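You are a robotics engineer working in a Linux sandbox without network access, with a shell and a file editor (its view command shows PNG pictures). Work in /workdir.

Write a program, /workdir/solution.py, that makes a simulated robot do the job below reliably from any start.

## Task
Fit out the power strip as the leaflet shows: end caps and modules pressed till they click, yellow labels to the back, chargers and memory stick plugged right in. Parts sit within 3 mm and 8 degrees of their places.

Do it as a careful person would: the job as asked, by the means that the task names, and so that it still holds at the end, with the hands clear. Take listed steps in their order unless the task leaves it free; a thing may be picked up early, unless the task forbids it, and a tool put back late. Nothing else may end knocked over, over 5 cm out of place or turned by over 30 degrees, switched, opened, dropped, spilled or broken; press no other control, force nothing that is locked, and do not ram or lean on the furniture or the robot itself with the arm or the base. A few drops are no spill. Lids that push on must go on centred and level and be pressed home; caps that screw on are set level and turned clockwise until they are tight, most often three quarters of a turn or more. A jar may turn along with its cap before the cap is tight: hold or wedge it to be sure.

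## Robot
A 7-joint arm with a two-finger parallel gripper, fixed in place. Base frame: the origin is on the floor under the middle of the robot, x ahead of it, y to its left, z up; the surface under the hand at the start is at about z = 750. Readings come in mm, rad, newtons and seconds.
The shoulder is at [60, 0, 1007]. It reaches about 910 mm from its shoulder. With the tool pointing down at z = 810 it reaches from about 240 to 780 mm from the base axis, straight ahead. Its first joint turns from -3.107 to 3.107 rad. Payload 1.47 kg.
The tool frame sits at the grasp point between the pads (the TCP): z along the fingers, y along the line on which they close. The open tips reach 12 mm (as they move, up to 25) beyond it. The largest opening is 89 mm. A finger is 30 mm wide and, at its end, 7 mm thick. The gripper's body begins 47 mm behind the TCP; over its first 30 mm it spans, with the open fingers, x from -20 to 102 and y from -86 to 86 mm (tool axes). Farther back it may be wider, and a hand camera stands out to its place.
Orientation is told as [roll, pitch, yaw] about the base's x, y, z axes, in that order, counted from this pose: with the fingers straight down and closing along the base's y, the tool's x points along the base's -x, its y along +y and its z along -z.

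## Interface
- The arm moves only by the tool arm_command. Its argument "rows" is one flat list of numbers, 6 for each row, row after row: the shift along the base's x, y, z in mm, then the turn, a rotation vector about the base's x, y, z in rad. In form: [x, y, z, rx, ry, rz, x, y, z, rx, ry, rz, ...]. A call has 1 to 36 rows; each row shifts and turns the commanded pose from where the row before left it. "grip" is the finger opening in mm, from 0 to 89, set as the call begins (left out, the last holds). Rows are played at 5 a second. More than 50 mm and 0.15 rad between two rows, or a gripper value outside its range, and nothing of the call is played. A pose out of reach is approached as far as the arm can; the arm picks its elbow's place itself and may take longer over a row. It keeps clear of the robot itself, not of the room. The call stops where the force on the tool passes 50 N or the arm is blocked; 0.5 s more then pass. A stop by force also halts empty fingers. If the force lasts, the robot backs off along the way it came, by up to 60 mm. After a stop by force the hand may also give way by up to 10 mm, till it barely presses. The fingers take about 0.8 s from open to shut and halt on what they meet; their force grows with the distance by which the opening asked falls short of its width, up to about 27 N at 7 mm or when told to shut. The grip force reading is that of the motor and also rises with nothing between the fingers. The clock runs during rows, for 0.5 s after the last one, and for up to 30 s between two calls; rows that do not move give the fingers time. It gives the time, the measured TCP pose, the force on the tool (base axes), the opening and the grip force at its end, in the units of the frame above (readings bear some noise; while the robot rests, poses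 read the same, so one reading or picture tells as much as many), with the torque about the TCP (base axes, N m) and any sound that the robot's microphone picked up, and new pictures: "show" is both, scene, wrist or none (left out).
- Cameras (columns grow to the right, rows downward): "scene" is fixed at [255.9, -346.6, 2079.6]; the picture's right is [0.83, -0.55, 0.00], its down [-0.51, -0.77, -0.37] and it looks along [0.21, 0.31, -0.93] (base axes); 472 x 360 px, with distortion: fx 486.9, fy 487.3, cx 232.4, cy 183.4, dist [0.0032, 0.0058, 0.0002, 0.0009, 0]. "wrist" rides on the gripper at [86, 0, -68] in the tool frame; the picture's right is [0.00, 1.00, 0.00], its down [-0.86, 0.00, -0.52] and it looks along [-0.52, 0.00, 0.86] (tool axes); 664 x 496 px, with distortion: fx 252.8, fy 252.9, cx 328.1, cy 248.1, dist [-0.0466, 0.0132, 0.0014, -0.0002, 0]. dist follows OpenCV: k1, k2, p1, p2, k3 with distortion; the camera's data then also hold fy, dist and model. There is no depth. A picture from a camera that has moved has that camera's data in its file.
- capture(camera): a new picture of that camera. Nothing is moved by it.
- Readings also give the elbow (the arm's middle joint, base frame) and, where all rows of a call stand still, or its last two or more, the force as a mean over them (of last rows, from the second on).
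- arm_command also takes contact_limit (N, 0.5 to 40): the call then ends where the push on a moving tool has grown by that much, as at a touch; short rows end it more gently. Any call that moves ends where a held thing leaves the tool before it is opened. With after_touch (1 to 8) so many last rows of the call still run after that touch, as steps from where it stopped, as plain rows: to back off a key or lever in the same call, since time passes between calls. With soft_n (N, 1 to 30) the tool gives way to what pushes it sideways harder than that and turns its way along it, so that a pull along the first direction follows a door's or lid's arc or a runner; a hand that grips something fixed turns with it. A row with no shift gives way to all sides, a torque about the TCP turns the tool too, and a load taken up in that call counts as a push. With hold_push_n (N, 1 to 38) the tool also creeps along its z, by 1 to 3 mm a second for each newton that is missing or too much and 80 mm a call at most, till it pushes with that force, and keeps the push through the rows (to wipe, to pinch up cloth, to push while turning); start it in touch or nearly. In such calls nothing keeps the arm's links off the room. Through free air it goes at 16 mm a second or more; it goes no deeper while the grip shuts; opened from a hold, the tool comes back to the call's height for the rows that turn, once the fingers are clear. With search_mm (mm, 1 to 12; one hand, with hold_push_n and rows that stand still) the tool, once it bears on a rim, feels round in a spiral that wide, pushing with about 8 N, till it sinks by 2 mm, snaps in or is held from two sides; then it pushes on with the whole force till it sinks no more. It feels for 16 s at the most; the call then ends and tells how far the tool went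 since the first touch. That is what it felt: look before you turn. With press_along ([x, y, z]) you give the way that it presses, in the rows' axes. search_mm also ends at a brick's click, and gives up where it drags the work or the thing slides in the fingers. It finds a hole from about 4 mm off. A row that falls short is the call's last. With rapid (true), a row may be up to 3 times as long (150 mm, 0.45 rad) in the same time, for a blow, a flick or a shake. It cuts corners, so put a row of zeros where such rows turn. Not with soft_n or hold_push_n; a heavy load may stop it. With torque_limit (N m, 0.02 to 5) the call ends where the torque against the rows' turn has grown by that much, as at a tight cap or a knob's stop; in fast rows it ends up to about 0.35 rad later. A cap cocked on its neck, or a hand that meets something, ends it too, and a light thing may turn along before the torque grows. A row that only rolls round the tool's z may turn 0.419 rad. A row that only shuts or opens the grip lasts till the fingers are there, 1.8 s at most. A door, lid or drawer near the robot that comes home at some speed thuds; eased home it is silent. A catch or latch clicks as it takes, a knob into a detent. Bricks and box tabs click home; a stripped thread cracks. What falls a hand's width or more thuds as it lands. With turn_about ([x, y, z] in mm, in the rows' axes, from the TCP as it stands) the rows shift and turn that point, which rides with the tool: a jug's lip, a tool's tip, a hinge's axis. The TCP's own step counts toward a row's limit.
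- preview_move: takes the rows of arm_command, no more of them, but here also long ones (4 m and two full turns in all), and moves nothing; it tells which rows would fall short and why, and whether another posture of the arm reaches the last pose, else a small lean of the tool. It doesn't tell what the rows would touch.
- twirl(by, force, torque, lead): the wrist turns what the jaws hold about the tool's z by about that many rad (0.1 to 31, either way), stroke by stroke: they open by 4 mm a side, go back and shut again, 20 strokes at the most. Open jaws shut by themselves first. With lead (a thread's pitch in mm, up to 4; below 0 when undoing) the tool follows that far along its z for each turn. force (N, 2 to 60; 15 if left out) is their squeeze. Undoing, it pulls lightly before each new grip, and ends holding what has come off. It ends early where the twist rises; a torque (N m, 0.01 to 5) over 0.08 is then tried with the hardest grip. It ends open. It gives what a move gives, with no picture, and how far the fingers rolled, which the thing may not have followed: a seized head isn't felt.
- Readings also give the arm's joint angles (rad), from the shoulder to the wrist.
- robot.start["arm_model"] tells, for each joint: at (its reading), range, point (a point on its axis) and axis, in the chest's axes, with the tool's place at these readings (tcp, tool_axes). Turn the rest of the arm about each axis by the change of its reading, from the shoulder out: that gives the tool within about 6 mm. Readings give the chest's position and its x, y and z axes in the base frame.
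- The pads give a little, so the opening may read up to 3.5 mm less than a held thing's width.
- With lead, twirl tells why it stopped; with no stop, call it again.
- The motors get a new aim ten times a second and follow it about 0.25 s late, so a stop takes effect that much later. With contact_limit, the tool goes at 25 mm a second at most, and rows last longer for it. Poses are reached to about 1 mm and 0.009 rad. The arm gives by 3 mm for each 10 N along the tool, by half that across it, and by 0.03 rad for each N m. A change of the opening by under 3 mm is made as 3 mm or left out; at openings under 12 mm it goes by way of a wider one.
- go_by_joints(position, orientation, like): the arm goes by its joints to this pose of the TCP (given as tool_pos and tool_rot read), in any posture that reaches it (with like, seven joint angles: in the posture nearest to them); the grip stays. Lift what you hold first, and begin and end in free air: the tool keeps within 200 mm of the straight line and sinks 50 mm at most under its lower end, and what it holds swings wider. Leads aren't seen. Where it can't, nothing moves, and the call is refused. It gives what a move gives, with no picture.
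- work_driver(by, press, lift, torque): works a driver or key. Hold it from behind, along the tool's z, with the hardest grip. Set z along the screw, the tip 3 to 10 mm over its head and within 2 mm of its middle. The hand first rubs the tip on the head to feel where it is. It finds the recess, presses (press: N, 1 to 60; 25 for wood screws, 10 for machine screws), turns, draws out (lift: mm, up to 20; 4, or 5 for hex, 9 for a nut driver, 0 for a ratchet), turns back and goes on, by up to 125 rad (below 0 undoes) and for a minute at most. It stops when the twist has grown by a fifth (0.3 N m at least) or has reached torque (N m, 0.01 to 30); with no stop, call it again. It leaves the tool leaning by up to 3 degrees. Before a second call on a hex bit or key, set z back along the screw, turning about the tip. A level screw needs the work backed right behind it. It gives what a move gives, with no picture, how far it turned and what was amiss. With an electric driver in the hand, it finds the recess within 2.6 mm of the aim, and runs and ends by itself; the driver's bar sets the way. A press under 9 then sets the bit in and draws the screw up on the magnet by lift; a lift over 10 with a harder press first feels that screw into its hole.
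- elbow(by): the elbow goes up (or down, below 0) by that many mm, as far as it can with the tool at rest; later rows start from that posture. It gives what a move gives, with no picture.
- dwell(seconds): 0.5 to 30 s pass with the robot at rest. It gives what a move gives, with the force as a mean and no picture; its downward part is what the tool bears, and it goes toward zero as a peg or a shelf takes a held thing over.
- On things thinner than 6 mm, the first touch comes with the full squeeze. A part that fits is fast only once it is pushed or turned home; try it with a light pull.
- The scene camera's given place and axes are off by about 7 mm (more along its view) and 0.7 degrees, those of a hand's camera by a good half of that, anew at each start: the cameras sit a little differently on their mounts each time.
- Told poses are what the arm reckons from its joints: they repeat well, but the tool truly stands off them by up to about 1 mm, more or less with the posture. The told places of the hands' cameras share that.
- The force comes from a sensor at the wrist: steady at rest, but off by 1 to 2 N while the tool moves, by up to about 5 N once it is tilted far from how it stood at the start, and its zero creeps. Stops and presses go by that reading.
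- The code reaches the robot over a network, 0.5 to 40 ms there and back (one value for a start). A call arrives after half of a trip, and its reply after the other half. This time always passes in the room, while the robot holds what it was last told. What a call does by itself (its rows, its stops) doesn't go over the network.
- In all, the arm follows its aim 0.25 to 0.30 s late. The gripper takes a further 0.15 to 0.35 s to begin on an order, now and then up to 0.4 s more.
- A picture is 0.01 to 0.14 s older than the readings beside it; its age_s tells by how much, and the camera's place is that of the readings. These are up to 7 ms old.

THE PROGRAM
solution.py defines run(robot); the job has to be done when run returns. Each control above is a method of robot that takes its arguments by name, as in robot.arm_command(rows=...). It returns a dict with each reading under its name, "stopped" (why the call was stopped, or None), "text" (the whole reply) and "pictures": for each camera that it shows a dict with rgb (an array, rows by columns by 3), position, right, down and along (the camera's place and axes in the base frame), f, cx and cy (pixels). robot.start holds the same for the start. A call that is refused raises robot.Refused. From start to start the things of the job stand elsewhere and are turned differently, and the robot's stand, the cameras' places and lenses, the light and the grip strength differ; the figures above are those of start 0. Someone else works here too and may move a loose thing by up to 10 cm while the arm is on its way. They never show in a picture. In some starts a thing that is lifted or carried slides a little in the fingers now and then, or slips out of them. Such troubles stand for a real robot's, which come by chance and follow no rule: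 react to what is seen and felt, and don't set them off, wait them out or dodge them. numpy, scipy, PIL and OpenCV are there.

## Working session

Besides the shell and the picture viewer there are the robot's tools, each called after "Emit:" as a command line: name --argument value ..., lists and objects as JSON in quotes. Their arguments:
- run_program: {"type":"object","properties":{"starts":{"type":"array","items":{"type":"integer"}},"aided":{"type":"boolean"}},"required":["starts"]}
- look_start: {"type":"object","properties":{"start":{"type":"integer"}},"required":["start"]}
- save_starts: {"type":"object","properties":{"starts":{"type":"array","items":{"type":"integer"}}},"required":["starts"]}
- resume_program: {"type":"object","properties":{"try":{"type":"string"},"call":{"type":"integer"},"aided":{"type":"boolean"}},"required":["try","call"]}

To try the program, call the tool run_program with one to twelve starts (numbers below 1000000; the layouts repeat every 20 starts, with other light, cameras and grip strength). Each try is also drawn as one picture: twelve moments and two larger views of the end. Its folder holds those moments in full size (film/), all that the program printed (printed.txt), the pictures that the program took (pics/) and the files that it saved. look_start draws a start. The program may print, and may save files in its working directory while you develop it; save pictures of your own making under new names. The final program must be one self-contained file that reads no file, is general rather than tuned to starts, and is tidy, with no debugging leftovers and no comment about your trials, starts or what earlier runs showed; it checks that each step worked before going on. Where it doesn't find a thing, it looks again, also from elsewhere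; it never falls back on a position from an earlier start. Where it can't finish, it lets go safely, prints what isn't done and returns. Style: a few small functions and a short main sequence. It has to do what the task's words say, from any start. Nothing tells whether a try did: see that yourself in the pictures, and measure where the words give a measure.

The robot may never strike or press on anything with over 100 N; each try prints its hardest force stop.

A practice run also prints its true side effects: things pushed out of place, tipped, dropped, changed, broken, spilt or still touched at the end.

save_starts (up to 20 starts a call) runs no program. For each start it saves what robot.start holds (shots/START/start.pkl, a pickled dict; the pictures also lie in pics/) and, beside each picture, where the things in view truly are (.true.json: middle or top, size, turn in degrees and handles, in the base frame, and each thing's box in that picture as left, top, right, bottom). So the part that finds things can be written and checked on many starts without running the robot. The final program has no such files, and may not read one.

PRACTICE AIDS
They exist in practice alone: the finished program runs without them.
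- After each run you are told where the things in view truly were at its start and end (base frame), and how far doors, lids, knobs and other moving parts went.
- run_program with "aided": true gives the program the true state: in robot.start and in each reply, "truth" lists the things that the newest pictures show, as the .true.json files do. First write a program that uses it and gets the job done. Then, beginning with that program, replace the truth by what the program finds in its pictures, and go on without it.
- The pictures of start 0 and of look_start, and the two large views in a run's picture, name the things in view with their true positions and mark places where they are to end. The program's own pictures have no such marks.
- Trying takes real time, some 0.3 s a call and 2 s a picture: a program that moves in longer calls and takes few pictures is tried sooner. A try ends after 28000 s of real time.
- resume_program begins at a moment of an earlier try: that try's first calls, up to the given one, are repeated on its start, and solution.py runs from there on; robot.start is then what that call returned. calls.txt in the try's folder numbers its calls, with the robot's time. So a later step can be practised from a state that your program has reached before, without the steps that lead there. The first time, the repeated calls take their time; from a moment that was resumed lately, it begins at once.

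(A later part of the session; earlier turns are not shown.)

```bash
cd /workdir && cat src/f_plan.py src/z_dev.py
```

```text
# ---------------------------------------------------------------- choosing a grasp

SLACK = 10      # how much wider than a part the fingers open


@dataclass
class Grasp:
    tool: np.ndarray    # the tool's pose in the part's frame
    width: float
    cost: float


@cache
def hand_points(width):
    """Points throughout the hand, in the tool frame, as its fingers open from this width by SLACK."""
    shut, opened = finger_blocks(width), finger_blocks(width + SLACK)
    fingers = [np.vstack([a.corners, b.corners]) for a, b in zip(shut, opened)]
    body = [[(-20, -86, -77), (102, 86, -47)], [(-50, -50, -250), (50, 50, -77)]]
    points = []
    for corners, spacing in [(box, 6) for box in fingers] + list(zip(body, (13, 35))):
        ends = zip(np.min(corners, axis=0), np.max(corners, axis=0))
        points += product(*(np.linspace(low, high, int((high - low) / spacing) + 2) for low, high in ends))
    return np.array(points)


def side_of(solid, axes):
    """A solid's width along the tool's y, and the tool's x and z of each square mm of its side."""
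    low, high = solid.corners.min(0), solid.corners.max(0)
    side = product(*([(a + b) / 2] if abs(across) > 0.5 else np.arange(a + 0.5, b)
                     for a, b, across in zip(low, high, axes[:3, 1])))
    x, _, z = (np.array(list(side)) @ axes[:3, :3]).T
    return round(abs(axes[:3, 1]) @ (high - low)), x, z


@cache
def grasps(shape):
    """Ways to pinch a part's head, or a stout foot: best across y, else across x, at worst from end to end.

    Much pad on the part, near its middle, costs least.
    """
    found, stout = [], np.ptp(shape.solids[1].corners, axis=0).min() > 10
    spins = [(0, Z * 0), (0, Z * PI), (1, Z * PI / 2), (1, -Z * PI / 2), (3, X * PI / 2), (3, -X * PI / 2)]
    for (base_cost, spin), lean in product(spins, np.radians(range(-180, 180, 10))):
        axes, endwise = turn(spin) @ turn(Y * lean) @ DOWNWARD, spin[0] != 0
        sides = [side_of(solid, axes) for solid in shape.solids[:1 + (stout and not endwise)]]
        middle, extent = shape.middle @ axes[:3, :3], shape.corners @ axes[:3, :3]
        for (width, x, z), depth, offset in product(sides, (6, 9, 13, 16, 20, 25), range(-18, 19, 3)):
            centre, tip = x.mean() + offset, z.min() - 0.5 + depth
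            area = np.sum((abs(x - centre) < 14.5) & (z < tip))
            if endwise:
                width, fits = round(np.ptp(extent[:, 1])), abs(offset) < 13 and tip > middle[2] + 1
            else:
                fits = x is sides[0][1] or not np.any((abs(sides[0][1] - centre) < 18) & (sides[0][2] < tip + 3))
            if fits and area > 30 and tip - extent[:, 2].min() < 55:
                cost = base_cost + 0.015 * abs(centre - middle[0]) - 0.7 * np.log(min(area, 350)) + 0.005 * depth
                found.append(Grasp(axes @ shift([centre, middle[1], tip - tip_reach(width)]), width, cost))
    return found


def pose_cost(tool, width, relief, most_lean, sunk=0):
    """What speaks against holding the hand like this; infinite if it can't be done."""
    lean = np.arccos(np.clip(-tool[2, 2], -1, 1))
    if lean > most_lean or abs(tool[2, 1]) > 0.25 or not reachable(tool):
        return np.inf
    room = relief.room(tool, hand_points(width))
    outreach = np.linalg.norm((place(tool, -150 * Z) - SHOULDER)[:2])
    return (1.5 * lean + 3 * (lean > 1.1) + 0.05 * wrist_twist(tool) + 0.004 * max(0, outreach - 650)
            + np.select([room < 0.5 - sunk, room < 0.5], [np.inf, 0.8], 0))


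def goals(bench, part):
    """Where a part may go next, best first: a pose, whether it is the seat, and how far the hand may lean."""
    upright = part.pose[2, 2] > 0.9
    if part.plug and (upright or part.staged):
        yield from ((bench.seat(part) @ turn(Z * spin), True, 0.8) for spin in (0, PI))
    elif upright:
        yield bench.seat(part), True, 0.2
    if upright and part.plug:
        return
    rest = part.shape.nearest_rest(part.pose)
    head = rest[:3, 2] if abs(rest[2, 2]) < 0.5 else -rest[:3, 0] * np.sign(rest[:3, 0] @ part.middle)
    rest = turn(Z * (PI - np.arctan2(head[1], head[0]))) @ rest
    places = [shift(spot) @ turn(Z * (bearing(spot) + askew))
              for spot, askew in product(bench.work_spots(part)[:10], (0, 0.6, -0.6))]
    if part.staged and part.pose[2, 2] < (-0.9 if part.plug else 0.9):
        tipped = part.shape.nearest_rest(turn(Y * PI / 2) @ rest)
        yield from ((spot @ tipped, False, 0.8) for spot in places)
    yield from ((spot @ rest, False, 0.6) for spot in places)


def picks(bench, part):
    """The grasps in which a part can be taken as it lies, each with its cost."""
    floor = min(place(part.pose, part.shape.corners)[:, 2].min() + 0.5, TABLE + 5)
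    around, snags = bench.relief(floor, 3, part), [Relief(tips, 0, 3) for tips in part.snags]
    most_lean = 1.25 if part.staged else 0.8 if part.pose[2, 2] > 0.9 else 0.55
    for grasp in grasps(part.shape):
        tool, points = part.pose @ grasp.tool, hand_points(grasp.width)
        cost = grasp.cost + pose_cost(tool, grasp.width, around, most_lean)
        if cost < np.inf:
            may_meet_tray = not part.staged and place(tool, points)[:, 2].min() < TABLE + 12
            yield cost + 0.5 * may_meet_tray + 4 * sum(snag.room(tool, points) < 0 for snag in snags), grasp


def plan(bench, part):
    """A grasp that suits both the part as it lies and its next goal; the goal; whether that is its seat."""
    options, table = list(picks(bench, part)), bench.relief(TABLE + 1, 4 if part.plug else 2, part)
    for goal, is_seat, most_lean in goals(bench, part):
        sunk = part.mouth - part.seat - 8 if is_seat else 0
        cost, grasp = min(((cost + pose_cost(goal @ grasp.tool, grasp.width, table, most_lean, sunk), grasp)
                           for cost, grasp in options), key=first, default=(np.inf, None))
        if cost < np.inf:
            return grasp, goal, is_seat
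    raise Trouble('there is no way to take hold of it')


import pickle, time
np.set_printoptions(suppress=True, precision=2, linewidth=170)
LIMIT=[1500,8]; LINES=[]; SHOTS=[]; ROBOT=[None]
class Spy:
    def __init__(s, robot): s.r=robot; s.start=robot.start; s.Refused=robot.Refused; s.n=0; s.last=robot.start; s.truth={}; s.tag=''
    def __getattr__(s, name):
        def call(**kw):
            if s.last.get('time_s',0)>LIMIT[0] or sum('TROUBLE' in l for l in LINES)>LIMIT[1]: raise RuntimeError('dev limit')
            s.n+=1; r=getattr(s.r,name)(**kw)
            if name=='capture':
                SHOTS.append(dict(n=s.n,last={k:v for k,v in s.last.items() if k not in('pictures','truth')},truth=r.get('truth'),pic={k:v for k,v in r['pictures']['wrist'].items() if k!='rgb'}))
                s.truth=r.get('truth') or []
            elif 'tool_pos' in r:
                s.last=r
                extra=[l for l in r['text'].split('\n') if l.split(':')[0] not in ('time_s','tool_pos','tool_rot','wrist_force','moment','opening','grip_force','joint angles','elbow','chest position','chest axes') and not l.startswith(('joints allow','mean'))]
                LINES.append(f"   #{s.n} t{r['time_s']:.0f} p{r['tool_pos']} r{r['tool_rot']} F{r['wrist_force']} op {r['opening']} { {k:v for k,v in kw.items() if k!='rows'} or ''} {[e[:150].replace('the force on the tool changed by as much as was asked','TOUCH').split('; the commanded')[0] for e in extra] or ''}")
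            return r
        return call
def LOG(*a):
    LINES.append(f'@{ROBOT[0].n} '+' '.join(str(round(float(x),2)) if isinstance(x,(float,np.floating)) else str(x) for x in a))
def ERR(part,pose):
    name='end cap' if 'cap' in part.name else part.name
    ts=[t for t in ROBOT[0].truth if t['name']==name]
    c=place(pose,part.shape.middle); y=np.degrees(np.arctan2(-pose[0,1],pose[1,1])); tl=np.degrees(np.arccos(np.clip(pose[2,2],-1,1)))
    if not ts: return f'at {c.round(1)} yaw {y:.0f} tilt {tl:.0f}'
    t=min(ts,key=lambda t:np.linalg.norm(c-t['centre']))
    return f"at {c.round(1)} yaw {y:.0f} tilt {tl:.0f} ERR {(c-t['centre']).round(1)} dyaw {(y-t['yaw']+180)%360-180:.1f} ttilt {t['tilt']}"
def main_dev(robot,f):
    spy=ROBOT[0]=Spy(robot)
    try: f(spy)
    except Exception:
        import traceback; print(traceback.format_exc()[-(60 if 'dev limit' in traceback.format_exc()[-30:] else 900):])
    finally:
        open('log.txt','w').write('\n'.join(LINES)); pickle.dump(SHOTS,open('shots.pkl','wb'))
_run=globals().get('run')
def run(robot): main_dev(robot,_run)
```

```bash
cd /workdir && cat src/g_steps.py
```

```text
# ---------------------------------------------------------------- the steps

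def lane(bench, start, goal):
    """Corners of a way along the strip's near side, if the straight way leads far over the strip."""
    line = np.linspace(start[:3, 3], goal[:3, 3], 50)
    if bench.on_strip(line).mean() * np.linalg.norm(line[-1] - line[0]) < 50:
        return []
    ends = place(inverse(bench.strip), [line[0], line[-1], SHOULDER])
    return [place(bench.strip, [np.clip(end[0], -210, 210), 95 * np.sign(ends[2, 1]), 0]) for end in ends[:2]]


def travel(bench, goal, part=None):
    """Take the hand, and the part that it holds, to a pose, low over all that is on the way."""
    hand, points, corners = bench.hand, hand_points(round(bench.hand.opening)), []
    if part:
        points, corners = np.vstack([points, place(hand.held, part.shape.corners)]), lane(bench, hand.pose, goal)
    relief = bench.relief(TABLE + 48, 25, part)
    height = max(pose[2, 3] - relief.room(pose, points) for pose in waypoints(hand.pose, goal, corners)) + 10
    hand.rise(height)
    hand.move(shift(Z * max(0, height - goal[2, 3])) @ goal, corners)
    if height > goal[2, 3] + 2:
        hand.move(goal, contact_limit=8)


def look_over(bench, part, tool):
    """Look at a part from above a tool pose, with the fingers out of the way."""
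    relief = bench.relief(TABLE + 48, 10)
    travel(bench, shift(Z * max(50, 10 - relief.room(tool, hand_points(WIDE_OPEN)))) @ tool)
    if bench.hand.opening < WIDE_OPEN - 3:
        bench.hand.grip(WIDE_OPEN)
    bench.look_for(part)


def pick(bench, part):
    """Take a part in a grasp that suits its next goal. Returns that goal, and whether it is the seat."""
    hand = bench.hand
    grasp, goal, is_seat = plan(bench, part)
    for _ in range(3):
        expected = part.middle
        look_over(bench, part, part.pose @ grasp.tool)
        grasp, goal, is_seat = plan(bench, part)
        if np.linalg.norm(part.middle - expected) < 10:
            break
    tool = part.pose @ grasp.tool
    LOG('grasp', part.name, 'seat' if is_seat else goal[:3, 3], 'w', grasp.width, 'tcp', grasp.tool[:3, 3], 'z', grasp.tool[:3, 2], 'x', grasp.tool[:3, 0])
    if gap(hand.pose, tool)[1] > 0.3:
        travel(bench, shift(Z * 50) @ tool)
    hand.move(shift(Z * (hand.pose - tool)[2, 3]) @ tool, grip=float(grasp.width + SLACK))
    if hand.nudge((tool - hand.pose)[:3, 3], contact_limit=5):
        hand.nudge(2 * Z)
    if hand.pose[2, 3] > tool[2, 3] + 6:
        tips = [finger.corners[1::2] for finger in finger_blocks(hand.opening)[::3]]
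        part.snags += ([Solid(place(hand.pose, tip)) for tip in tips],)
        raise Trouble('the fingers met something beside it')
    part.earlier = bench.views
    hand.grip(0)
    if not -3.5 < hand.opening - grasp.width < 2:
        raise Trouble('the fingers missed it')
    hand.held = shift((tool - hand.pose)[:3, 3] @ tool[:3, :3] * [1, 0, 1]) @ inverse(grasp.tool)
    if is_seat:
        twin = inverse(goal) @ bench.seat(part)
        part.pose, hand.held = part.pose @ twin, hand.held @ twin
    hand.nudge(25 * Z, contact_limit=25)
    return goal, is_seat


def measure_grip(hand, part, swivels=(0,)):
    """See how the part sits in the fingers, as it may slide and swivel there. Returns the view."""
    view, found = hand.look(), []
    axes, pads = view.tool[:3, :3], place(view.tool, 18 * Z)
    leeway = np.kron(np.eye(2), axes) @ np.diag([1, 0.5, 3, 0.005, 0.02 if part.plug else 0.04, 0.005])
    for swivel, slide in product(swivels, (0, 3, 6, 9)):
        guess = nudged(view.tool @ hand.held, np.r_[-Z * slide, axes[:, 1] * swivel], pads)
        pose = fit(part.shape, guess, [view], leeway, (4, 3, 2, 2))
        found.append((likeness(part.shape, pose, view) - 0.01 * slide - 0.5 * abs(swivel), pose))
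    score, pose = best(found)
    LOG('held', part.name, score, ERR(part, pose), 'moved', (inverse(view.tool) @ pose - hand.held)[:3, 3], np.degrees(rotation_of(inverse(view.tool) @ pose @ inverse(hand.held))))
    if score > 0.25:
        hand.held = inverse(view.tool) @ pose
    view.mask_hand(Solid(place(hand.held, part.shape.corners)))
    return view


def bring(bench, part, pose):
    travel(bench, pose @ inverse(bench.hand.held), part)


def let_go(hand, part):
    part.pose, hand.held = hand.pose @ hand.held, None
    hand.grip(hand.opening + SLACK)
    hand.nudge(45 * Z)


def set_down(bench, part, pose):
    """Set the held part on the table or a tray, or a plug back into its holder."""
    hand, into_holder = bench.hand, part.plug and pose[2, 2] > 0.9
    bring(bench, part, shift(35 * Z) @ pose)
    measure_grip(hand, part)
    hand.move(shift(Z * (28 if into_holder else 8)) @ pose @ inverse(hand.held), contact_limit=8)
    if into_holder:
        hand.feel_in(9, 5)
    else:
        hand.nudge(-16 * Z, contact_limit=3)
        hand.ease()
    let_go(hand, part)


def line_up(bench, part, swivels):
    """Hold the part a little over its mouth, by sight."""
    hand = bench.hand
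    for _ in range(3):
        bring(bench, part, bench.seat(part, 68))
        bench.track_strip(measure_grip(hand, part, swivels))
        if np.linalg.norm((hand.pose @ hand.held - bench.seat(part))[:2, 3]) < 8:
            break
    for height in (66, part.mouth + 9):
        hand.move(bench.seat(part, height) @ inverse(hand.held), contact_limit=8)


def held_height(bench):
    return (bench.hand.pose @ bench.hand.held - bench.strip)[2, 3]


def room_below(bench, part):
    """How far the hand can sink before the fingers meet the strip."""
    return bench.relief(TABLE, 1, part).room(bench.hand.pose, hand_points(round(bench.hand.opening)))


def insert(bench, part):
    """Lead the held part into its place, press it as far as the fingers can follow, and let go."""
    hand = bench.hand
    for attempt in range(4):
        line_up(bench, part, (0, 0.12, -0.12) if attempt else (0,))
        clicks = hand.clicks
        hand.nudge(-Z * min(room_below(bench, part), part.mouth + 8 - part.seat), contact_limit=5)
        if held_height(bench) > part.mouth - 5:
            hand.feel_in(14, 3 + attempt)
            found = hand.pose @ hand.held - bench.seat(part)
            hand.move(shift(found[:3, 3]) @ bench.seat(part) @ inverse(hand.held))
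        if hand.clicks == clicks and held_height(bench) < part.mouth - 2 and room_below(bench, part) > 2:
            hand.push(min(room_below(bench, part) + 2, held_height(bench) - part.seat + 6))
        part.pressed = hand.clicks > clicks
        LOG('inserted', part.name, part.pressed, 'over seat', held_height(bench) - part.seat, 'room', room_below(bench, part))
        if part.pressed or held_height(bench) < part.mouth - 8:
            return let_go(hand, part)
        hand.nudge(15 * Z)
    raise Trouble("it won't go in")


def press_home(bench, part):
    """Press on the part with the fingertips, to either side of its middle."""
    hand, corners = bench.hand, part.shape.solids[0].corners
    opening, top = max(0, np.ptp(corners[:, 0]) - 17), corners[:, 2].max()
    tool = min((bench.seat(part) @ shift(Z * (top + tip_reach(opening))) @ turn(Z * spin) @ DOWNWARD
                for spin in (PI / 2, -PI / 2)), key=wrist_twist)
    above = (part.pose - bench.seat(part))[2, 3] + 8
    travel(bench, shift(Z * (above + 20)) @ tool)
    hand.grip(opening)
    hand.move(shift(Z * above) @ tool, contact_limit=8)
    clicks = hand.clicks
    hand.push(above + 5)
    part.pressed = hand.clicks > clicks or abs((hand.pose - tool)[2, 3]) < 2.5
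    LOG('pressed', part.name, hand.clicks > clicks, 'over seat', (hand.pose - tool)[2, 3])
    part.pose = shift(Z * (hand.pose - tool)[2, 3]) @ bench.seat(part)
    hand.nudge(45 * Z)


def check_place(bench, part):
    """Look at a part that was just put into the strip."""
    bench.hand.grip(WIDE_OPEN)
    view = bench.hand.look()
    bench.track_strip(view)
    shape = bench.in_sight(part, part.pose)
    guesses = [part.pose, bench.seat(part), bench.seat(part, part.seat + 4)]
    score, part.pose = best(sighting(shape, guess, view, SEATED) for guess in guesses)
    LOG('check', part.name, score, (inverse(bench.seat(part)) @ part.pose)[:3, 3], ERR(part, part.pose))
    if score < 0.3 or not bench.in_mouth(part, part.pose):
        raise Trouble('it is not seen in its place')


def advance(bench, part):
    """Do the next thing for a part."""
    if part.pose is None:
        raise Trouble("it can't be found")
    if bench.in_mouth(part, part.pose):
        press_home(bench, part)
        return check_place(bench, part)
    part.pressed = False
    bench.hand.unwind()
    goal, is_seat = pick(bench, part)
    if is_seat:
        insert(bench, part)
        return check_place(bench, part)
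    set_down(bench, part, goal)
    part.staged = True


def free_hand(bench, part):
    """After trouble: put back what is still held, and open the fingers."""
    hand = bench.hand
    hand.ease()
    if hand.held is not None:
        hand.unwind()
        set_down(bench, part, part.pose)
    elif 5 < hand.opening < WIDE_OPEN - 3:
        hand.grip(hand.opening + 6)


def fit_part(bench, part):
    """Work on a part till it is home. After any trouble, look everything over again."""
    lost = bench.strip is None
    for _ in range(20):
        try:
            if lost:
                free_hand(bench, part)
                bench.survey()
                lost = False
            advance(bench, part)
            if part.pressed and bench.in_mouth(part, part.pose):
                return bench.add_to_strip(part)
        except Trouble as trouble:
            print(f'{part.name}: {trouble}; looking again')
            LOG('TROUBLE', trouble)
            lost = True
    raise Trouble(f'the {part.name} is not home after many tries')


def withdraw(hand):
    """Let go of anything still held, once it rests on something, and get clear."""
    if hand.held is not None:
        hand.held = None
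        hand.nudge(Z * (TABLE - hand.pose[2, 3]), contact_limit=3)
        hand.grip(hand.opening + SLACK)
    hand.rise(1000)


def run(robot):
    bench = Bench(Hand(robot))
    try:
        for part in bench.parts:
            fit_part(bench, part)
        print('The strip is fitted out.')
    except (Trouble, robot.Refused) as trouble:
        print(f'Stopped: {trouble}. Not done:', ', '.join(part.name for part in bench.loose))
    with suppress(Trouble, robot.Refused):
        withdraw(bench.hand)
```

```bash
cd /workdir && ls runs | tail -15 && cat lg.sh && for s in 122 123 125 126 129 130 131 136; do echo "== $s"; grep -n "TROUBLE" runs/018_start$s/log.txt | head -12; done
```

```text
016_start118
016_start119
017_start116
018_start120
018_start121
018_start122
018_start123
018_start125
018_start126
018_start127
018_start129
018_start130
018_start131
018_start134
018_start136
#!/bin/bash
# lg.sh RUN FROM TO [all] : log lines between calls
awk -v a=$2 -v b=$3 -v all=$4 '{m=$1; gsub(/[@#]/,"",m); if(m+0>=a && m+0<=b && (all!="" || $1 ~ /^@/)) print}' runs/$1/log.txt | sed 's/ module//; s/  */ /g; s/stopped in row//; s/contact_limit/cl/' | cut -c1-${W:-170}
== 122
98:@81 TROUBLE it is not seen in its place
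121:@100 TROUBLE there is no way to take hold of it
158:@133 TROUBLE stopped in row 2: the held thing left the tool; the commanded pose is now the measured one
188:@158 TROUBLE the fingers missed it
217:@182 TROUBLE the fingers missed it
246:@206 TROUBLE the fingers missed it
276:@230 TROUBLE the fingers missed it
309:@259 TROUBLE stopped in row 2: the held thing left the tool; the commanded pose is now the measured one
344:@290 TROUBLE stopped in row 2: the force on the tool passed its limit at 50 N (the readings are from after the stop); the commanded pose is now the measured one
== 123
187:@157 TROUBLE the fingers missed it
359:@314 TROUBLE the strip is not where it was
392:@348 TROUBLE the strip is not where it was
426:@383 TROUBLE the strip is not where it was
459:@417 TROUBLE the strip is not where it was
495:@454 TROUBLE the strip is not where it was
528:@488 TROUBLE the strip is not where it was
555:@516 TROUBLE the hand met something on its way
561:@521 TROUBLE it slipped out of the fingers
== 125
313:@269 TROUBLE it slipped out of the fingers
377:@330 TROUBLE the strip is not where it was
412:@366 TROUBLE the strip is not where it was
447:@402 TROUBLE the strip is not where it was
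482:@438 TROUBLE the strip is not where it was
518:@475 TROUBLE the strip is not where it was
554:@512 TROUBLE the strip is not where it was
590:@549 TROUBLE the strip is not where it was
626:@586 TROUBLE the strip is not where it was
== 126
104:@86 TROUBLE it slipped out of the fingers
139:@116 TROUBLE it slipped out of the fingers
161:@136 TROUBLE it can't be found
182:@155 TROUBLE it can't be found
204:@174 TROUBLE there is no way to take hold of it
226:@193 TROUBLE there is no way to take hold of it
248:@212 TROUBLE there is no way to take hold of it
270:@231 TROUBLE there is no way to take hold of it
292:@250 TROUBLE there is no way to take hold of it
== 129
97:@80 TROUBLE it is not seen in its place
176:@146 TROUBLE it won't go in
182:@151 TROUBLE the hand met something on its way
188:@156 TROUBLE the hand met something on its way
194:@161 TROUBLE the hand met something on its way
200:@166 TROUBLE the hand met something on its way
206:@171 TROUBLE the hand met something on its way
212:@176 TROUBLE the hand met something on its way
218:@181 TROUBLE the hand met something on its way
== 130
102:@84 TROUBLE it is not seen in its place
155:@128 TROUBLE it is not seen in its place
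207:@171 TROUBLE it is not seen in its place
258:@213 TROUBLE it is not seen in its place
311:@257 TROUBLE it is not seen in its place
349:@291 TROUBLE stopped in row 2: the held thing left the tool; the commanded pose is now the measured one
388:@326 TROUBLE stopped in row 2: the held thing left the tool; the commanded pose is now the measured one
425:@359 TROUBLE stopped in row 2: the held thing left the tool; the commanded pose is now the measured one
460:@390 TROUBLE stopped in row 2: the held thing left the tool; the commanded pose is now the measured one
== 131
315:@271 TROUBLE the strip is not where it was
342:@299 TROUBLE it slipped out of the fingers
382:@340 TROUBLE the strip is not where it was
395:@359 TROUBLE the strip can't be found
419:@383 TROUBLE the fingers met something beside it
443:@408 TROUBLE the fingers met something beside it
472:@437 TROUBLE the strip is not where it was
516:@480 TROUBLE the strip is not where it was
523:@486 TROUBLE the hand met something on its way
== 136
106:@88 TROUBLE it is not seen in its place
143:@121 TROUBLE stopped in row 2: the held thing left the tool; the commanded pose is now the measured one
182:@156 TROUBLE stopped in row 2: the held thing left the tool; the commanded pose is now the measured one
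220:@190 TROUBLE stopped in row 2: the held thing left the tool; the commanded pose is now the measured one
255:@221 TROUBLE stopped in row 2: the held thing left the tool; the commanded pose is now the measured one
288:@250 TROUBLE stopped in row 2: the held thing left the tool; the commanded pose is now the measured one
328:@286 TROUBLE stopped in row 2: the held thing left the tool; the commanded pose is now the measured one
366:@320 TROUBLE stopped in row 2: the held thing left the tool; the commanded pose is now the measured one
405:@355 TROUBLE stopped in row 2: the held thing left the tool; the commanded pose is now the measured one
```

```bash
cd /workdir && cp -r src src_v4 && cat ed.py && cat x_drop.py && cat t_v.py | head -60
```

```text
def sub(p,a,b):
    p='/workdir/src/'+p; s=open(p).read(); assert s.count(a)==1,(p,a,s.count(a)); open(p,'w').write(s.replace(a,b))
def between(p,a,b,new):
    """replace from the start of a up to the start of b"""
    p='/workdir/src/'+p; s=open(p).read(); assert s.count(a)==1,(p,a,s.count(a)); i=s.index(a); j=s.index(b,i+1) if b else len(s); open(p,'w').write(s[:i]+new+s[j:])
# dev: let parts fall on purpose, to see how they come to lie and whether the program gets them back
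LIMIT[:]=[globals().get('TLIM',1100),99]
DROP=dict(armed=False,rng=None,extra=[],modes=(.3,.5,.2),views=False,p=.7)
_line_up=line_up; _relief=Bench.relief
def tr(part):
    name='end cap' if 'cap' in part.name else part.name
    ts=[t for t in ROBOT[0].truth if t['name']==name]
    return min(ts,key=lambda t:np.linalg.norm(np.array(t['centre'])[:2]-DROP['at'][:2])) if ts else None
def line_up(bench,part,swivels):
    if not DROP['armed']: return _line_up(bench,part,swivels)
    DROP['armed']=False; rng=DROP['rng']; hand=bench.hand; mode=rng.choice(['hover','approach','tray'],p=DROP['modes'])
    near=np.sign(place(inverse(bench.strip),SHOULDER)[1]); step=np.zeros(3)
    if mode=='hover': bring(bench,part,bench.seat(part,68))
    elif mode=='approach':
        off=np.array([rng.uniform(-25,25),near*rng.uniform(25,110),0]); bring(bench,part,bench.seat(part,68)@shift(off)); step=-bench.strip[:3,:3]@off*min(1,60/np.linalg.norm(off))
    else:
        hand.nudge(35*Z); step=unit((bench.seat(part)-hand.pose)[:3,3]*[1,1,0])*rng.uniform(0,110)
    op=hand.opening; hand.held=None
    hand.play([np.r_[step/3,0,0,0]]*3+[np.zeros(6)]*2,grip=float(op+6))
    DROP['at']=hand.pose[:3,3]; hand.rise(950); hand.grip(89); back=hand.pose
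    c=DROP['at']*[1,1,0]+[0,0,780]
    for k,(yw,pt) in enumerate(((1,.1),(.6,.25),(1.4,.25))[:3 if DROP['views'] else 1]):
        try: hand.look_from(camera_at(c+place(turn(Z*yw*PI),[-60,0,250 if k==0 else 190]),yw*PI,pt))
        except Trouble: continue
        t=tr(part)
        if t and k==0: c=np.array(t['centre'],float)
    t=tr(part); DROP['t']=t; hand.move(back)
    LOG('DROPPED',part.name,mode,'|',t and (place(inverse(bench.strip),t['centre'])-[part.along,0,0]).round(0),'tilt',t and t['tilt'],'dyaw',t and round((t['yaw']-np.degrees(rotation_of(bench.strip)[2])+180)%360-180))
    raise Trouble('it slipped out of the fingers')
def relief2(self,floor,margin,without=None):
    things=[(self.strip_shape,self.strip)]+[(p.shape,p.pose) for p in self.loose if p.pose is not None and p is not without]
    return Relief([s.moved(T) for sh,T in things for s in sh.solids]+DROP['extra'],floor,margin)
Bench.relief=relief2
def drop_all(bench,seed):
    rng=DROP['rng']=np.random.default_rng(seed); skip=set(); first_drop=DROP.get('first',rng.choice([0,0,2,5,8,9]))
    for i,part in enumerate(list(bench.loose)):
        if skip: break
        DROP['armed']=i>=first_drop and rng.random()<DROP['p']; n=0; lost=False
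        for _ in range(20):
            try:
                if lost: free_hand(bench,part); bench.survey(); lost=False
                advance(bench,part)
                if part.pressed and bench.in_mouth(part,part.pose): bench.add_to_strip(part); LOG('HOME',part.name); break
            except Trouble as e:
                LOG('TROUBLE',part.name,e); lost=True; n+=1
                if n>=4: break
        if part not in bench.fitted:
            LOG('GAVE UP',part.name); skip.add(part.along); t=DROP.get('t')
            try: free_hand(bench,part)
            except Trouble: pass
            bench.parts.remove(part)
            if t: c=np.array(t['centre']); DROP['extra'].append(Solid(c+np.array(list(product((-30,30),(-30,30),(-25,28))))))
def _collect(robot):
    bench=Bench(Hand(robot)); free_hand(bench,None); bench.survey()
    drop_all(bench,int(abs(robot.start['pictures']['wrist']['rgb'].sum())))
_run=_collect
from dev import *
import re
def mount_of(run):
    l=[l for l in open(f'{run}/log.txt') if 'calibrated' in l][0]
    return np.array(re.findall(r'\[([^\]]*)\]',l)[1].split(),float)/[1,1,1,57.3,57.3,57.3]
def around(v,c,r=45,size=300,gain=1):
    uv=v.project(np.array(c,float)); s=size/2/(r*253/np.linalg.norm(v.camera()[:3,3]-c))
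    M=np.array([[-s,0,size/2+s*uv[0]],[0,-s,size/2+s*uv[1]]])
    return cv2.warpAffine((np.clip(v.image*.8*gain,0,1)**.6*255).astype(np.uint8)[:,:,::-1].copy(),M,(size,size),flags=cv2.INTER_CUBIC)
def cases(run,kind):
    out=[]
    for l in open(f'{run}/log.txt'):
        m=re.match(rf'@(\d+) {kind} (.*?) ([\d.]+|nan) (?:\[[^\]]*\] )?at \[([^\]]*)\] yaw (\S+) tilt (\S+)',l)
        if m: out.append((int(m[1]),m[2],np.array(m[4].split(),float),float(m[5]),float(m[6])))
    V={v.n:v for v in shots(run,mount_of(run),[o[0] for o in out])}; P={p.name:p for p in leaflet()}; R=[]
    for n,name,c,yw,tl in out:
        v=V[n]; ts=[t for t in v.truth if t['name']==('end cap' if 'cap' in name else name)]
        if ts: R.append((v,P[name],min(ts,key=lambda t:np.linalg.norm(c-t['centre'])),yw))
    return R
def upright(shape,t,yw=None): return shift(t['centre'])@turn(Z*np.radians(t['yaw']))@shift(-shape.middle)
```

```bash
cd /workdir && W=200 ./lg.sh 018_start126 78 175 all | grep -v "found" | cut -c1-200 | head -70; W=200 ./lg.sh 018_start126 78 175 | grep "white socket"
```

```text
@78 track strip 0.71 0.71 [ 0.62 0.08 -0.13] 0.03
@78 check switch 0.75 [-0.29 -0.01 0.09] at [520.6 202.8 784.1] yaw -90 tilt 0 ERR [0.6 0.8 0.1] dyaw 0.1 ttilt 0
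 #79 t161 p[587.3, 337.3, 857.0] r[0.004, -0.005, -1.669] F[0.0, 0.0, -0.1] op 88.7 
@80 close white socket 0.86 at [585. 336.9 772.3] yaw -96 tilt 0 ERR [-0. -0.1 -0.7] dyaw -0.2 ttilt 0
@80 grasp white socket seat w 45 tcp [ 0.1 0. 54. ] z [ 0. 0. -1.] x [-1. 0. -0.]
 #81 t163 p[585.2, 337.0, 857.4] r[-0.007, 0.002, -1.677] F[-0.1, 0.2, 0.0] op 54.9 {'grip': 55.0} 
 #82 t166 p[584.5, 336.6, 806.4] r[-0.007, 0.0, -1.677] F[0.0, -0.1, 0.2] op 54.9 {'cl': 5} 
 #83 t167 p[584.5, 336.5, 806.9] r[-0.007, 0.0, -1.677] F[0.0, 0.1, 0.2] op 45.0 {'grip': 0.0} 
 #84 t169 p[584.6, 337.1, 832.3] r[-0.007, 0.0, -1.677] F[-0.1, 0.0, -0.5] op 45.0 {'cl': 25} 
 #85 t170 p[584.7, 336.6, 869.0] r[-0.007, 0.002, -1.677] F[-0.2, 0.1, -0.6] op 45.0 
 #86 t173 p[520.8, 155.5, 871.1] r[0.001, -0.003, -1.573] F[0.0, 0.0, 0.1] op 17.1 [' 11: the held thing left the tool']
@86 TROUBLE it slipped out of the fingers
 #87 t175 p[520.6, 155.6, 871.0] r[0.001, -0.003, -1.573] F[-0.2, 0.1, 0.0] op 23.6 {'grip': 23.1} 
 #88 t176 p[520.4, 155.4, 1030.9] r[0.003, -0.001, -1.571] F[0.0, 0.1, -0.2] op 23.6 
 #89 t178 p[430.4, -0.1, 1030.0] r[0.004, 0.002, 3.138] F[0.2, 0.2, 0.0] op 23.6 {'position': [430, 0, 1030], 'orientation': [0, 0, 3.141592653589793], 'like': [0, 0, 0, 2, 0, 1.2, 0]} 
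 #90 t181 p[430.3, -0.3, 1030.0] r[0.004, 0.002, 3.138] F[0.0, 0.1, 0.0] op 88.7 {'grip': 89.0} 
 #91 t184 p[417.4, 408.2, 980.9] r[-0.007, 0.449, -2.293] F[0.0, 0.0, -0.1] op 88.7 
 #93 t186 p[536.4, 258.8, 981.2] r[0.001, 0.452, -2.635] F[-0.2, 0.0, 0.1] op 88.7 
 #95 t187 p[596.0, 80.8, 981.2] r[0.005, 0.443, -2.993] F[-0.1, 0.1, 0.0] op 88.7 
 #97 t189 p[591.2, -106.9, 981.8] r[-0.004, 0.45, 2.941] F[-0.2, 0.0, 0.1] op 88.7 
 #99 t191 p[522.4, -283.9, 981.2] r[0.009, 0.452, 2.597] F[-0.1, 0.1, 0.0] op 88.7 
 #101 t194 p[516.3, 161.4, 912.8] r[-0.004, 0.251, 2.264] F[-0.1, -0.2, -0.1] op 88.7 
 #103 t197 p[514.2, 152.5, 913.1] r[-0.003, 0.251, -2.817] F[-0.1, 0.0, 0.1] op 88.7 
 #105 t200 p[520.9, 149.2, 912.7] r[0.0, 0.251, -1.616] F[-0.3, 0.0, 0.1] op 88.7 
@106 strip 0.88 [520.39 110.52 749.66]
 #107 t229 p[448.3, 162.6, 859.6] r[0.192, 0.0, -1.512] F[0.0, 0.0, -0.1] op 88.7 
@108 close white socket 0.83 at [455.4 161.3 772.2] yaw -88 tilt 11 ERR [ 0.4 -0.7 -0.8] dyaw -0.5 ttilt 13
@108 grasp white socket seat w 45 tcp [ 0.1 0. 57. ] z [ 0. 0. -1.] x [-1. 0. -0.]
 #109 t231 p[447.6, 160.5, 859.5] r[0.192, -0.007, -1.531] F[-0.2, 0.1, 0.0] op 54.9 {'grip': 55.0} 
 #110 t234 p[448.2, 161.2, 808.9] r[0.192, -0.007, -1.531] F[-0.1, 0.0, 0.0] op 54.9 {'cl': 5} 
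 #111 t236 p[448.2, 161.3, 809.1] r[0.192, -0.007, -1.531] F[-0.1, 0.0, -0.1] op 45.3 {'grip': 0.0} 
 #112 t238 p[448.4, 161.5, 834.2] r[0.192, -0.007, -1.529] F[-0.2, 0.0, -0.4] op 45.3 {'cl': 25} 
 #113 t239 p[448.8, 161.1, 871.2] r[0.192, -0.007, -1.529] F[-0.1, 0.1, -0.5] op 45.3 
 #114 t240 p[520.3, 157.0, 874.1] r[0.002, -0.002, -1.573] F[-0.3, 0.0, -0.4] op 45.3 
@115 held white socket 0.65 at [521.1 157.1 836.2] yaw -90 tilt 0 ERR [ 1.1 -0.9 -0.8] dyaw 0.7 ttilt 2 moved [0.19 0.74 0.37] [-0.13 -0.28 0.19]
@115 track strip 0.84 0.84 [-0.02 0.07 0.08] -0.01
 #116 t241 p[520.2, 157.3, 872.8] r[-0.007, 0.009, -1.572] F[0.3, 0.0, -0.2] op 35.3 {'cl': 8} 
@116 TROUBLE it slipped out of the fingers
 #117 t243 p[520.2, 157.4, 872.9] r[-0.007, 0.009, -1.572] F[-0.3, 0.1, -0.1] op 41.2 {'grip': 41.3} 
 #118 t244 p[519.8, 156.9, 1031.2] r[-0.007, 0.009, -1.571] F[-0.2, 0.0, -0.3] op 41.2 
 #119 t246 p[429.4, -0.3, 1030.0] r[0.002, 0.003, 3.14] F[-0.3, 0.1, 0.0] op 41.2 {'position': [430, 0, 1030], 'orientation': [0, 0, 3.141592653589793], 'like': [0, 0, 0, 2, 0, 1.2, 0]} 
 #120 t248 p[429.6, -0.2, 1030.0] r[0.002, 0.003, 3.142] F[-0.2, 0.0, 0.1] op 88.7 {'grip': 89.0} 
 #121 t251 p[536.4, 292.1, 989.6] r[-0.005, 0.295, -2.594] F[0.0, 0.0, -0.2] op 88.7 
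 #123 t252 p[607.2, 109.7, 989.7] r[0.0, 0.302, -2.941] F[-0.1, 0.0, 0.1] op 88.7 
 #125 t254 p[611.3, -83.1, 988.9] r[0.0, 0.295, 2.993] F[-0.1, 0.1, -0.1] op 88.7 
 #127 t256 p[549.3, -267.3, 990.3] r[0.004, 0.309, 2.639] F[0.0, -0.1, -0.1] op 88.7 
 #129 t258 p[429.0, -419.3, 989.2] r[-0.003, 0.293, 2.295] F[0.0, 0.1, 0.0] op 88.7 
 #131 t261 p[515.7, 162.3, 911.8] r[0.0, 0.255, 2.27] F[-0.1, -0.1, 0.0] op 88.7 
 #133 t264 p[513.6, 155.2, 913.7] r[0.0, 0.249, -2.813] F[-0.1, 0.0, -0.1] op 88.7 
 #135 t267 p[519.9, 150.9, 912.5] r[0.0, 0.253, -1.611] F[-0.1, 0.0, 0.0] op 88.7 
@136 strip 0.71 [520.39 110.45 749.62]
 #137 t299 p[519.5, 151.0, 1030.1] r[0.0, 0.251, -1.611] F[0.0, 0.0, -0.1] op 88.7 
 #138 t301 p[430.0, -0.0, 1029.3] r[0.002, -0.002, 3.14] F[0.1, 0.1, -0.2] op 88.7 {'position': [430, 0, 1030], 'orientation': [0, 0, 3.141592653589793], 'like': [0, 0, 0, 2, 0, 1.2, 0]} 
 #139 t302 p[430.2, -0.0, 1029.5] r[0.001, -0.002, -3.142] F[0.1, 0.0, -0.1] op 88.7 {'grip': 89.0} 
 #140 t305 p[387.5, 276.7, 997.3] r[0.0, 0.204, -2.445] F[-0.2, -0.2, -0.1] op 88.7 
 #142 t306 p[463.5, 146.5, 995.6] r[-0.003, 0.194, -2.787] F[-0.1, -0.4, -0.4] op 88.7 
 #144 t308 p[489.0, 0.1, 996.7] r[0.002, 0.202, -3.138] F[-0.1, 0.1, 0.0] op 88.7 
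 #146 t310 p[463.4, -147.0, 996.4] r[-0.002, 0.201, 2.791] F[0.0, 0.1, 0.0] op 88.7 
 #148 t312 p[388.3, -276.4, 996.2] r[-0.004, 0.199, 2.436] F[0.0, 0.0, 0.0] op 88.7 
 #150 t315 p[515.8, 156.2, 912.5] r[0.003, 0.25, 2.26] F[-0.1, -0.1, -0.1] op 88.7 
 #152 t318 p[513.8, 147.9, 912.4] r[0.002, 0.253, -2.828] F[0.0, -0.1, 0.0] op 88.7 
 #154 t321 p[519.6, 144.5, 911.9] r[0.002, 0.248, -1.621] F[-0.2, 0.0, 0.1] op 88.7 
@155 strip 0.75 [520.72 110.03 749.61]
 #156 t352 p[519.0, 144.8, 1031.5] r[0.002, 0.248, -1.623] F[-0.3, -0.2, 0.1] op 88.7 
 #157 t354 p[430.3, -0.1, 1030.3] r[0.0, 0.0, 3.137] F[0.0, -0.1, 0.0] op 88.7 {'position': [430, 0, 1030], 'orientation': [0, 0, 3.141592653589793], 'like': [0, 0, 0, 2, 0, 1.2, 0]} 
 #158 t356 p[430.5, 0.2, 1030.3] r[0.0, -0.002, 3.14] F[0.0, -0.1, -0.1] op 88.7 {'grip': 89.0} 
 #159 t359 p[482.2, 356.1, 985.9] r[0.002, 0.351, -2.438] F[-0.3, -0.1, 0.1] op 88.7 
 #161 t360 p[579.4, 188.8, 986.3] r[-0.002, 0.354, -2.791] F[-0.2, -0.2, 0.1] op 88.7 
 #163 t362 p[612.0, -0.6, 986.9] r[-0.003, 0.346, 3.135] F[-0.1, -0.3, -0.1] op 88.7 
 #165 t364 p[579.4, -189.4, 986.8] r[0.007, 0.351, 2.8] F[-0.2, -0.3, 0.1] op 88.7 
@80 close white socket 0.86 at [585. 336.9 772.3] yaw -96 tilt 0 ERR [-0. -0.1 -0.7] dyaw -0.2 ttilt 0
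@80 grasp white socket seat w 45 tcp [ 0.1 0. 54. ] z [ 0. 0. -1.] x [-1. 0. -0.]
@106 found white socket 0.7 at [455.1 162.3 772.1] yaw -87 tilt 11 ERR [ 0.1 0.3 -0.9] dyaw 0.2 ttilt 13
@108 close white socket 0.83 at [455.4 161.3 772.2] yaw -88 tilt 11 ERR [ 0.4 -0.7 -0.8] dyaw -0.5 ttilt 13
@108 grasp white socket seat w 45 tcp [ 0.1 0. 57. ] z [ 0. 0. -1.] x [-1. 0. -0.]
@115 held white socket 0.65 at [521.1 157.1 836.2] yaw -90 tilt 0 ERR [ 1.1 -0.9 -0.8] dyaw 0.7 ttilt 2 moved [0.19 0.74 0.37] [-0.13 -0.28 0.19]
@174 found white socket 0.78 at [523. 158.8 810.1] yaw -114 tilt 49 ERR [1. 0.8 0.1] dyaw 22.7 ttilt 48
```

```bash
cd /workdir && W=190 ./lg.sh 018_start129 76 160 all | grep -v "found [^s]" | cut -c1-190 | awk 'NR<8 || NR>18' | head -75
```

```text
 #76 t162 p[554.2, 60.1, 817.6] r[0.0, -0.002, -1.736] F[3.4, -1.5, 0.3] op 45.1 
@76 inserted switch True over seat -0.81 room 2.11
 #77 t164 p[552.1, 60.3, 816.5] r[-0.009, -0.007, -1.737] F[-0.3, -0.4, 0.1] op 54.7 {'grip': 55.1} 
 #78 t165 p[552.5, 59.6, 862.2] r[-0.007, -0.007, -1.737] F[-0.3, -0.3, 0.1] op 54.7 
 #79 t167 p[552.5, 59.6, 862.2] r[-0.007, -0.007, -1.737] F[-0.3, -0.4, 0.3] op 88.8 {'grip': 89.0} 
@80 track strip 0.69 0.71 [-0.57 -0.15 -0.06] 180.0
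@80 check switch 0.75 [184.59 -0.05 0.28] at [554.3 62. 784.7] yaw -100 tilt 0 ERR [-0.7 1. 0.7] dyaw -0.9 ttilt 0
 #98 t194 p[550.2, 53.2, 912.8] r[-0.003, 0.25, -1.827] F[-0.3, -0.3, -0.1] op 88.8 
@99 strip 0.7 [541.42 -27.4 749.87]
@99 found switch 0.69 at [554.8 62.2 784.2] yaw -100 tilt 1 ERR [-0.2 1.2 0.2] dyaw -1.0 ttilt 0
 #100 t223 p[553.7, 61.3, 868.1] r[0.021, 0.016, -1.738] F[-0.1, -0.2, 0.3] op 88.8 
@101 close switch 0.75 at [554.7 62.4 784.8] yaw -100 tilt 1 ERR [-0.3 1.4 0.8] dyaw -0.9 ttilt 0
@101 grasp switch seat w 45 tcp [ 0.1 0. 54. ] z [ 0. 0. -1.] x [-1. 0. -0.]
 #102 t225 p[553.9, 62.7, 867.4] r[0.012, 0.01, -1.747] F[0.0, -0.4, 0.2] op 54.7 {'grip': 55.0} 
 #103 t228 p[554.2, 61.7, 818.9] r[0.014, 0.01, -1.747] F[0.1, -0.3, 0.4] op 54.7 {'cl': 5} 
 #104 t230 p[554.3, 61.8, 819.1] r[0.014, 0.01, -1.747] F[0.0, -0.5, 0.6] op 45.1 {'grip': 0.0} 
 #105 t232 p[553.6, 62.0, 843.5] r[0.014, 0.01, -1.747] F[-0.5, -0.4, -0.1] op 45.1 {'cl': 25} ['heard: pop']
 #106 t232 p[554.1, 62.2, 867.9] r[0.014, 0.01, -1.747] F[-0.3, -0.3, 0.0] op 45.1 
 #107 t238 p[523.1, -117.7, 872.2] r[-0.004, 0.0, 1.398] F[-0.8, -0.3, -0.4] op 45.1 
@108 held switch 0.64 at [ 523.4 -117.8 838. ] yaw 80 tilt 1 ERR [0.4 0.2 1. ] dyaw -0.9 ttilt 1 moved [ 0.06 -0.15 -0.18] [ 0.03 0.89 -0.04]
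@108 track strip 0.72 0.72 [ 1.34 -2.25 0.06] 0.22
 #109 t239 p[524.8, -121.0, 870.6] r[0.001, -0.021, 1.396] F[-0.1, -0.5, -0.1] op 45.1 {'cl': 8} 
 #110 t240 p[524.2, -121.2, 855.4] r[0.004, -0.009, 1.405] F[0.1, -0.3, 0.0] op 45.1 {'cl': 8} 
 #111 t242 p[525.1, -121.3, 847.0] r[0.004, -0.009, 1.405] F[0.2, -0.5, 0.8] op 45.1 {'cl': 5} [' 1: TOUCH']
 #112 t259 p[522.3, -122.8, 846.8] r[-0.001, -0.015, 1.412] F[2.3, 2.8, 7.4] op 45.1 {'hold_push_n': 14, 'search_mm': 3, 'press_along': [0, 0, -1]} ['the tool went since the first touch: [-2
 #113 t260 p[518.9, -124.3, 847.1] r[0.004, -0.011, 1.393] F[0.6, 0.1, 2.9] op 45.1 
 #114 t261 p[518.6, -124.3, 847.2] r[0.0, -0.014, 1.4] F[0.0, 0.2, 3.6] op 45.1 
@114 inserted switch False over seat 28.57 room 31.51
 #115 t262 p[519.0, -124.8, 861.1] r[-0.002, -0.016, 1.4] F[0.1, -0.3, -0.3] op 45.1 
 #116 t262 p[518.6, -124.7, 867.1] r[-0.002, -0.016, 1.4] F[0.1, -0.4, -0.2] op 45.1 
 #117 t263 p[524.6, -120.6, 872.4] r[-0.002, -0.016, 1.4] F[-0.1, -0.6, -0.3] op 45.1 
@118 held switch 0.66 at [ 525. -119.8 838.4] yaw 80 tilt 0 ERR [0. 1.2 1.4] dyaw -0.8 ttilt 1 moved [-0.48 -0.06 -0.21] [-0.01 -0.22 0.05]
@118 track strip 0.72 0.72 [-0.13 0.16 0.01] -0.0
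 #119 t265 p[524.0, -121.0, 870.4] r[0.005, -0.01, 1.4] F[0.0, -0.7, 0.1] op 45.1 {'cl': 8} 
 #120 t266 p[524.3, -121.3, 855.6] r[0.005, -0.01, 1.4] F[0.1, -0.2, 0.0] op 45.1 {'cl': 8} 
 #121 t267 p[524.9, -121.0, 846.9] r[0.005, -0.01, 1.4] F[0.1, -0.4, 0.6] op 45.1 {'cl': 5} [' 1: TOUCH']
 #122 t284 p[525.3, -122.1, 846.6] r[0.002, -0.012, 1.365] F[-2.0, 1.1, 8.8] op 45.1 {'hold_push_n': 14, 'search_mm': 4, 'press_along': [0, 0, -1]} ['the tool went since the first touch: [-0
 #123 t285 p[523.8, -122.1, 846.7] r[0.004, -0.012, 1.386] F[0.0, -0.3, 0.2] op 45.1 
 #124 t286 p[523.8, -122.3, 846.8] r[-0.004, -0.017, 1.403] F[0.0, -0.6, 0.4] op 45.1 
@124 inserted switch False over seat 28.38 room 30.95
 #125 t287 p[523.6, -121.9, 861.6] r[0.0, -0.013, 1.403] F[-0.2, -0.3, -0.1] op 45.1 
 #126 t288 p[524.0, -121.9, 867.2] r[0.0, -0.013, 1.403] F[-0.2, -0.4, 0.0] op 45.1 
 #127 t289 p[524.6, -120.8, 872.2] r[0.0, -0.013, 1.403] F[0.1, -0.4, -0.3] op 45.1 
@128 held switch 0.67 at [ 525.1 -119.6 837. ] yaw 80 tilt 0 ERR [0.1 1.4 0. ] dyaw -0.7 ttilt 1 moved [-0.27 -0.05 1.2 ] [-0.08 0.48 0.06]
@128 track strip 0.71 0.71 [ 0.27 -0.16 -0.02] 0.01
 #129 t290 p[524.0, -122.1, 871.6] r[-0.007, -0.018, 1.403] F[-0.1, -0.5, -0.3] op 45.1 {'cl': 8} 
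 #130 t292 p[524.3, -122.0, 856.2] r[0.005, -0.019, 1.403] F[-0.1, -0.6, -0.1] op 45.1 {'cl': 8} 
 #131 t293 p[524.5, -121.3, 846.7] r[0.005, -0.019, 1.403] F[-0.2, -0.4, 1.0] op 45.1 {'cl': 5} [' 1: TOUCH']
 #132 t310 p[527.5, -120.3, 846.9] r[0.016, -0.028, 1.405] F[-7.9, 5.4, 9.2] op 45.1 {'hold_push_n': 14, 'search_mm': 5, 'press_along': [0, 0, -1]} ['the tool went since the first touch: [2.
 #133 t311 p[528.6, -123.0, 847.8] r[0.0, -0.019, 1.396] F[-0.1, -0.2, -0.3] op 45.1 
 #134 t312 p[528.6, -123.2, 848.8] r[0.0, -0.019, 1.405] F[-0.1, -0.1, -0.4] op 45.1 
@134 inserted switch False over seat 29.21 room 33.05
 #135 t313 p[528.1, -123.9, 863.5] r[0.002, -0.019, 1.405] F[0.0, -0.3, -0.3] op 45.1 
 #136 t314 p[528.2, -123.8, 867.8] r[0.0, -0.019, 1.405] F[-0.1, -0.5, -0.1] op 45.1 
 #137 t315 p[524.3, -121.8, 873.7] r[0.002, -0.019, 1.405] F[0.2, -0.4, -0.3] op 45.1 
@138 held switch 0.7 at [ 524.9 -120.6 839.3] yaw 80 tilt 0 ERR [-0.1 1.4 0.3] dyaw -0.6 ttilt 1 moved [ 0.01 -0.19 -0.77] [-0.03 -0.25 0.03]
@138 track strip 0.71 0.71 [0.07 0.07 0.07] -0.02
 #139 t316 p[524.2, -120.6, 871.3] r[0.0, -0.019, 1.407] F[0.0, -0.3, -0.2] op 45.1 {'cl': 8} 
 #140 t317 p[524.4, -121.5, 855.8] r[-0.004, -0.012, 1.396] F[0.1, -0.4, -0.2] op 45.1 {'cl': 8} 
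 #141 t319 p[525.0, -122.0, 846.6] r[-0.002, -0.012, 1.396] F[-0.1, -0.2, 0.9] op 44.9 {'cl': 5} [' 1: TOUCH']
 #142 t336 p[524.7, -127.1, 847.3] r[-0.019, -0.018, 1.407] F[4.6, 3.4, 8.0] op 44.9 {'hold_push_n': 14, 'search_mm': 6, 'press_along': [0, 0, -1]} ['the tool went since the first touch: [-0
 #143 t337 p[521.9, -127.6, 847.2] r[-0.011, -0.024, 1.405] F[1.9, 3.3, 3.5] op 44.9 ['heard: pop']
 #144 t338 p[521.3, -127.5, 847.5] r[-0.007, -0.025, 1.403] F[1.7, 2.4, 0.7] op 44.9 
 #145 t339 p[521.2, -127.0, 847.3] r[0.002, -0.013, 1.407] F[0.8, 2.5, 0.1] op 44.9 
@145 inserted switch False over seat 28.4 room 31.5
 #146 t340 p[520.5, -128.6, 861.5] r[0.004, -0.007, 1.403] F[0.0, -0.1, -0.2] op 44.9 ['heard: snap']
@146 TROUBLE it won't go in
 #147 t340 p[520.9, -128.5, 868.0] r[0.002, -0.007, 1.403] F[-0.2, -0.3, -0.3] op 44.9 
 #148 t346 p[555.3, 62.6, 867.8] r[0.014, -0.005, -1.745] F[-0.1, -0.3, -0.1] op 44.9 
 #149 t347 p[554.4, 63.8, 854.6] r[0.019, -0.014, -1.738] F[0.1, -0.2, -0.1] op 44.9 {'cl': 8} 
@150 held switch 0.7 at [554.5 63. 820.1] yaw -100 tilt 1 ERR [-0.5 -0. 1.1] dyaw 0.3 ttilt 1 moved [0.46 0.13 0.09] [-0.08 0.22 0.06]
 #151 t348 p[554.9, 64.0, 847.1] r[0.014, -0.005, -1.738] F[-0.4, -0.4, 0.8] op 44.9 {'cl': 8} [' 1: TOUCH']
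@151 TROUBLE the hand met something on its way
 #152 t349 p[553.8, 63.5, 867.6] r[0.014, -0.005, -1.738] F[0.2, -0.3, 0.0] op 44.9 
 #153 t350 p[555.4, 63.4, 867.4] r[0.019, -0.013, -1.747] F[0.0, -0.2, -0.3] op 44.9 
```

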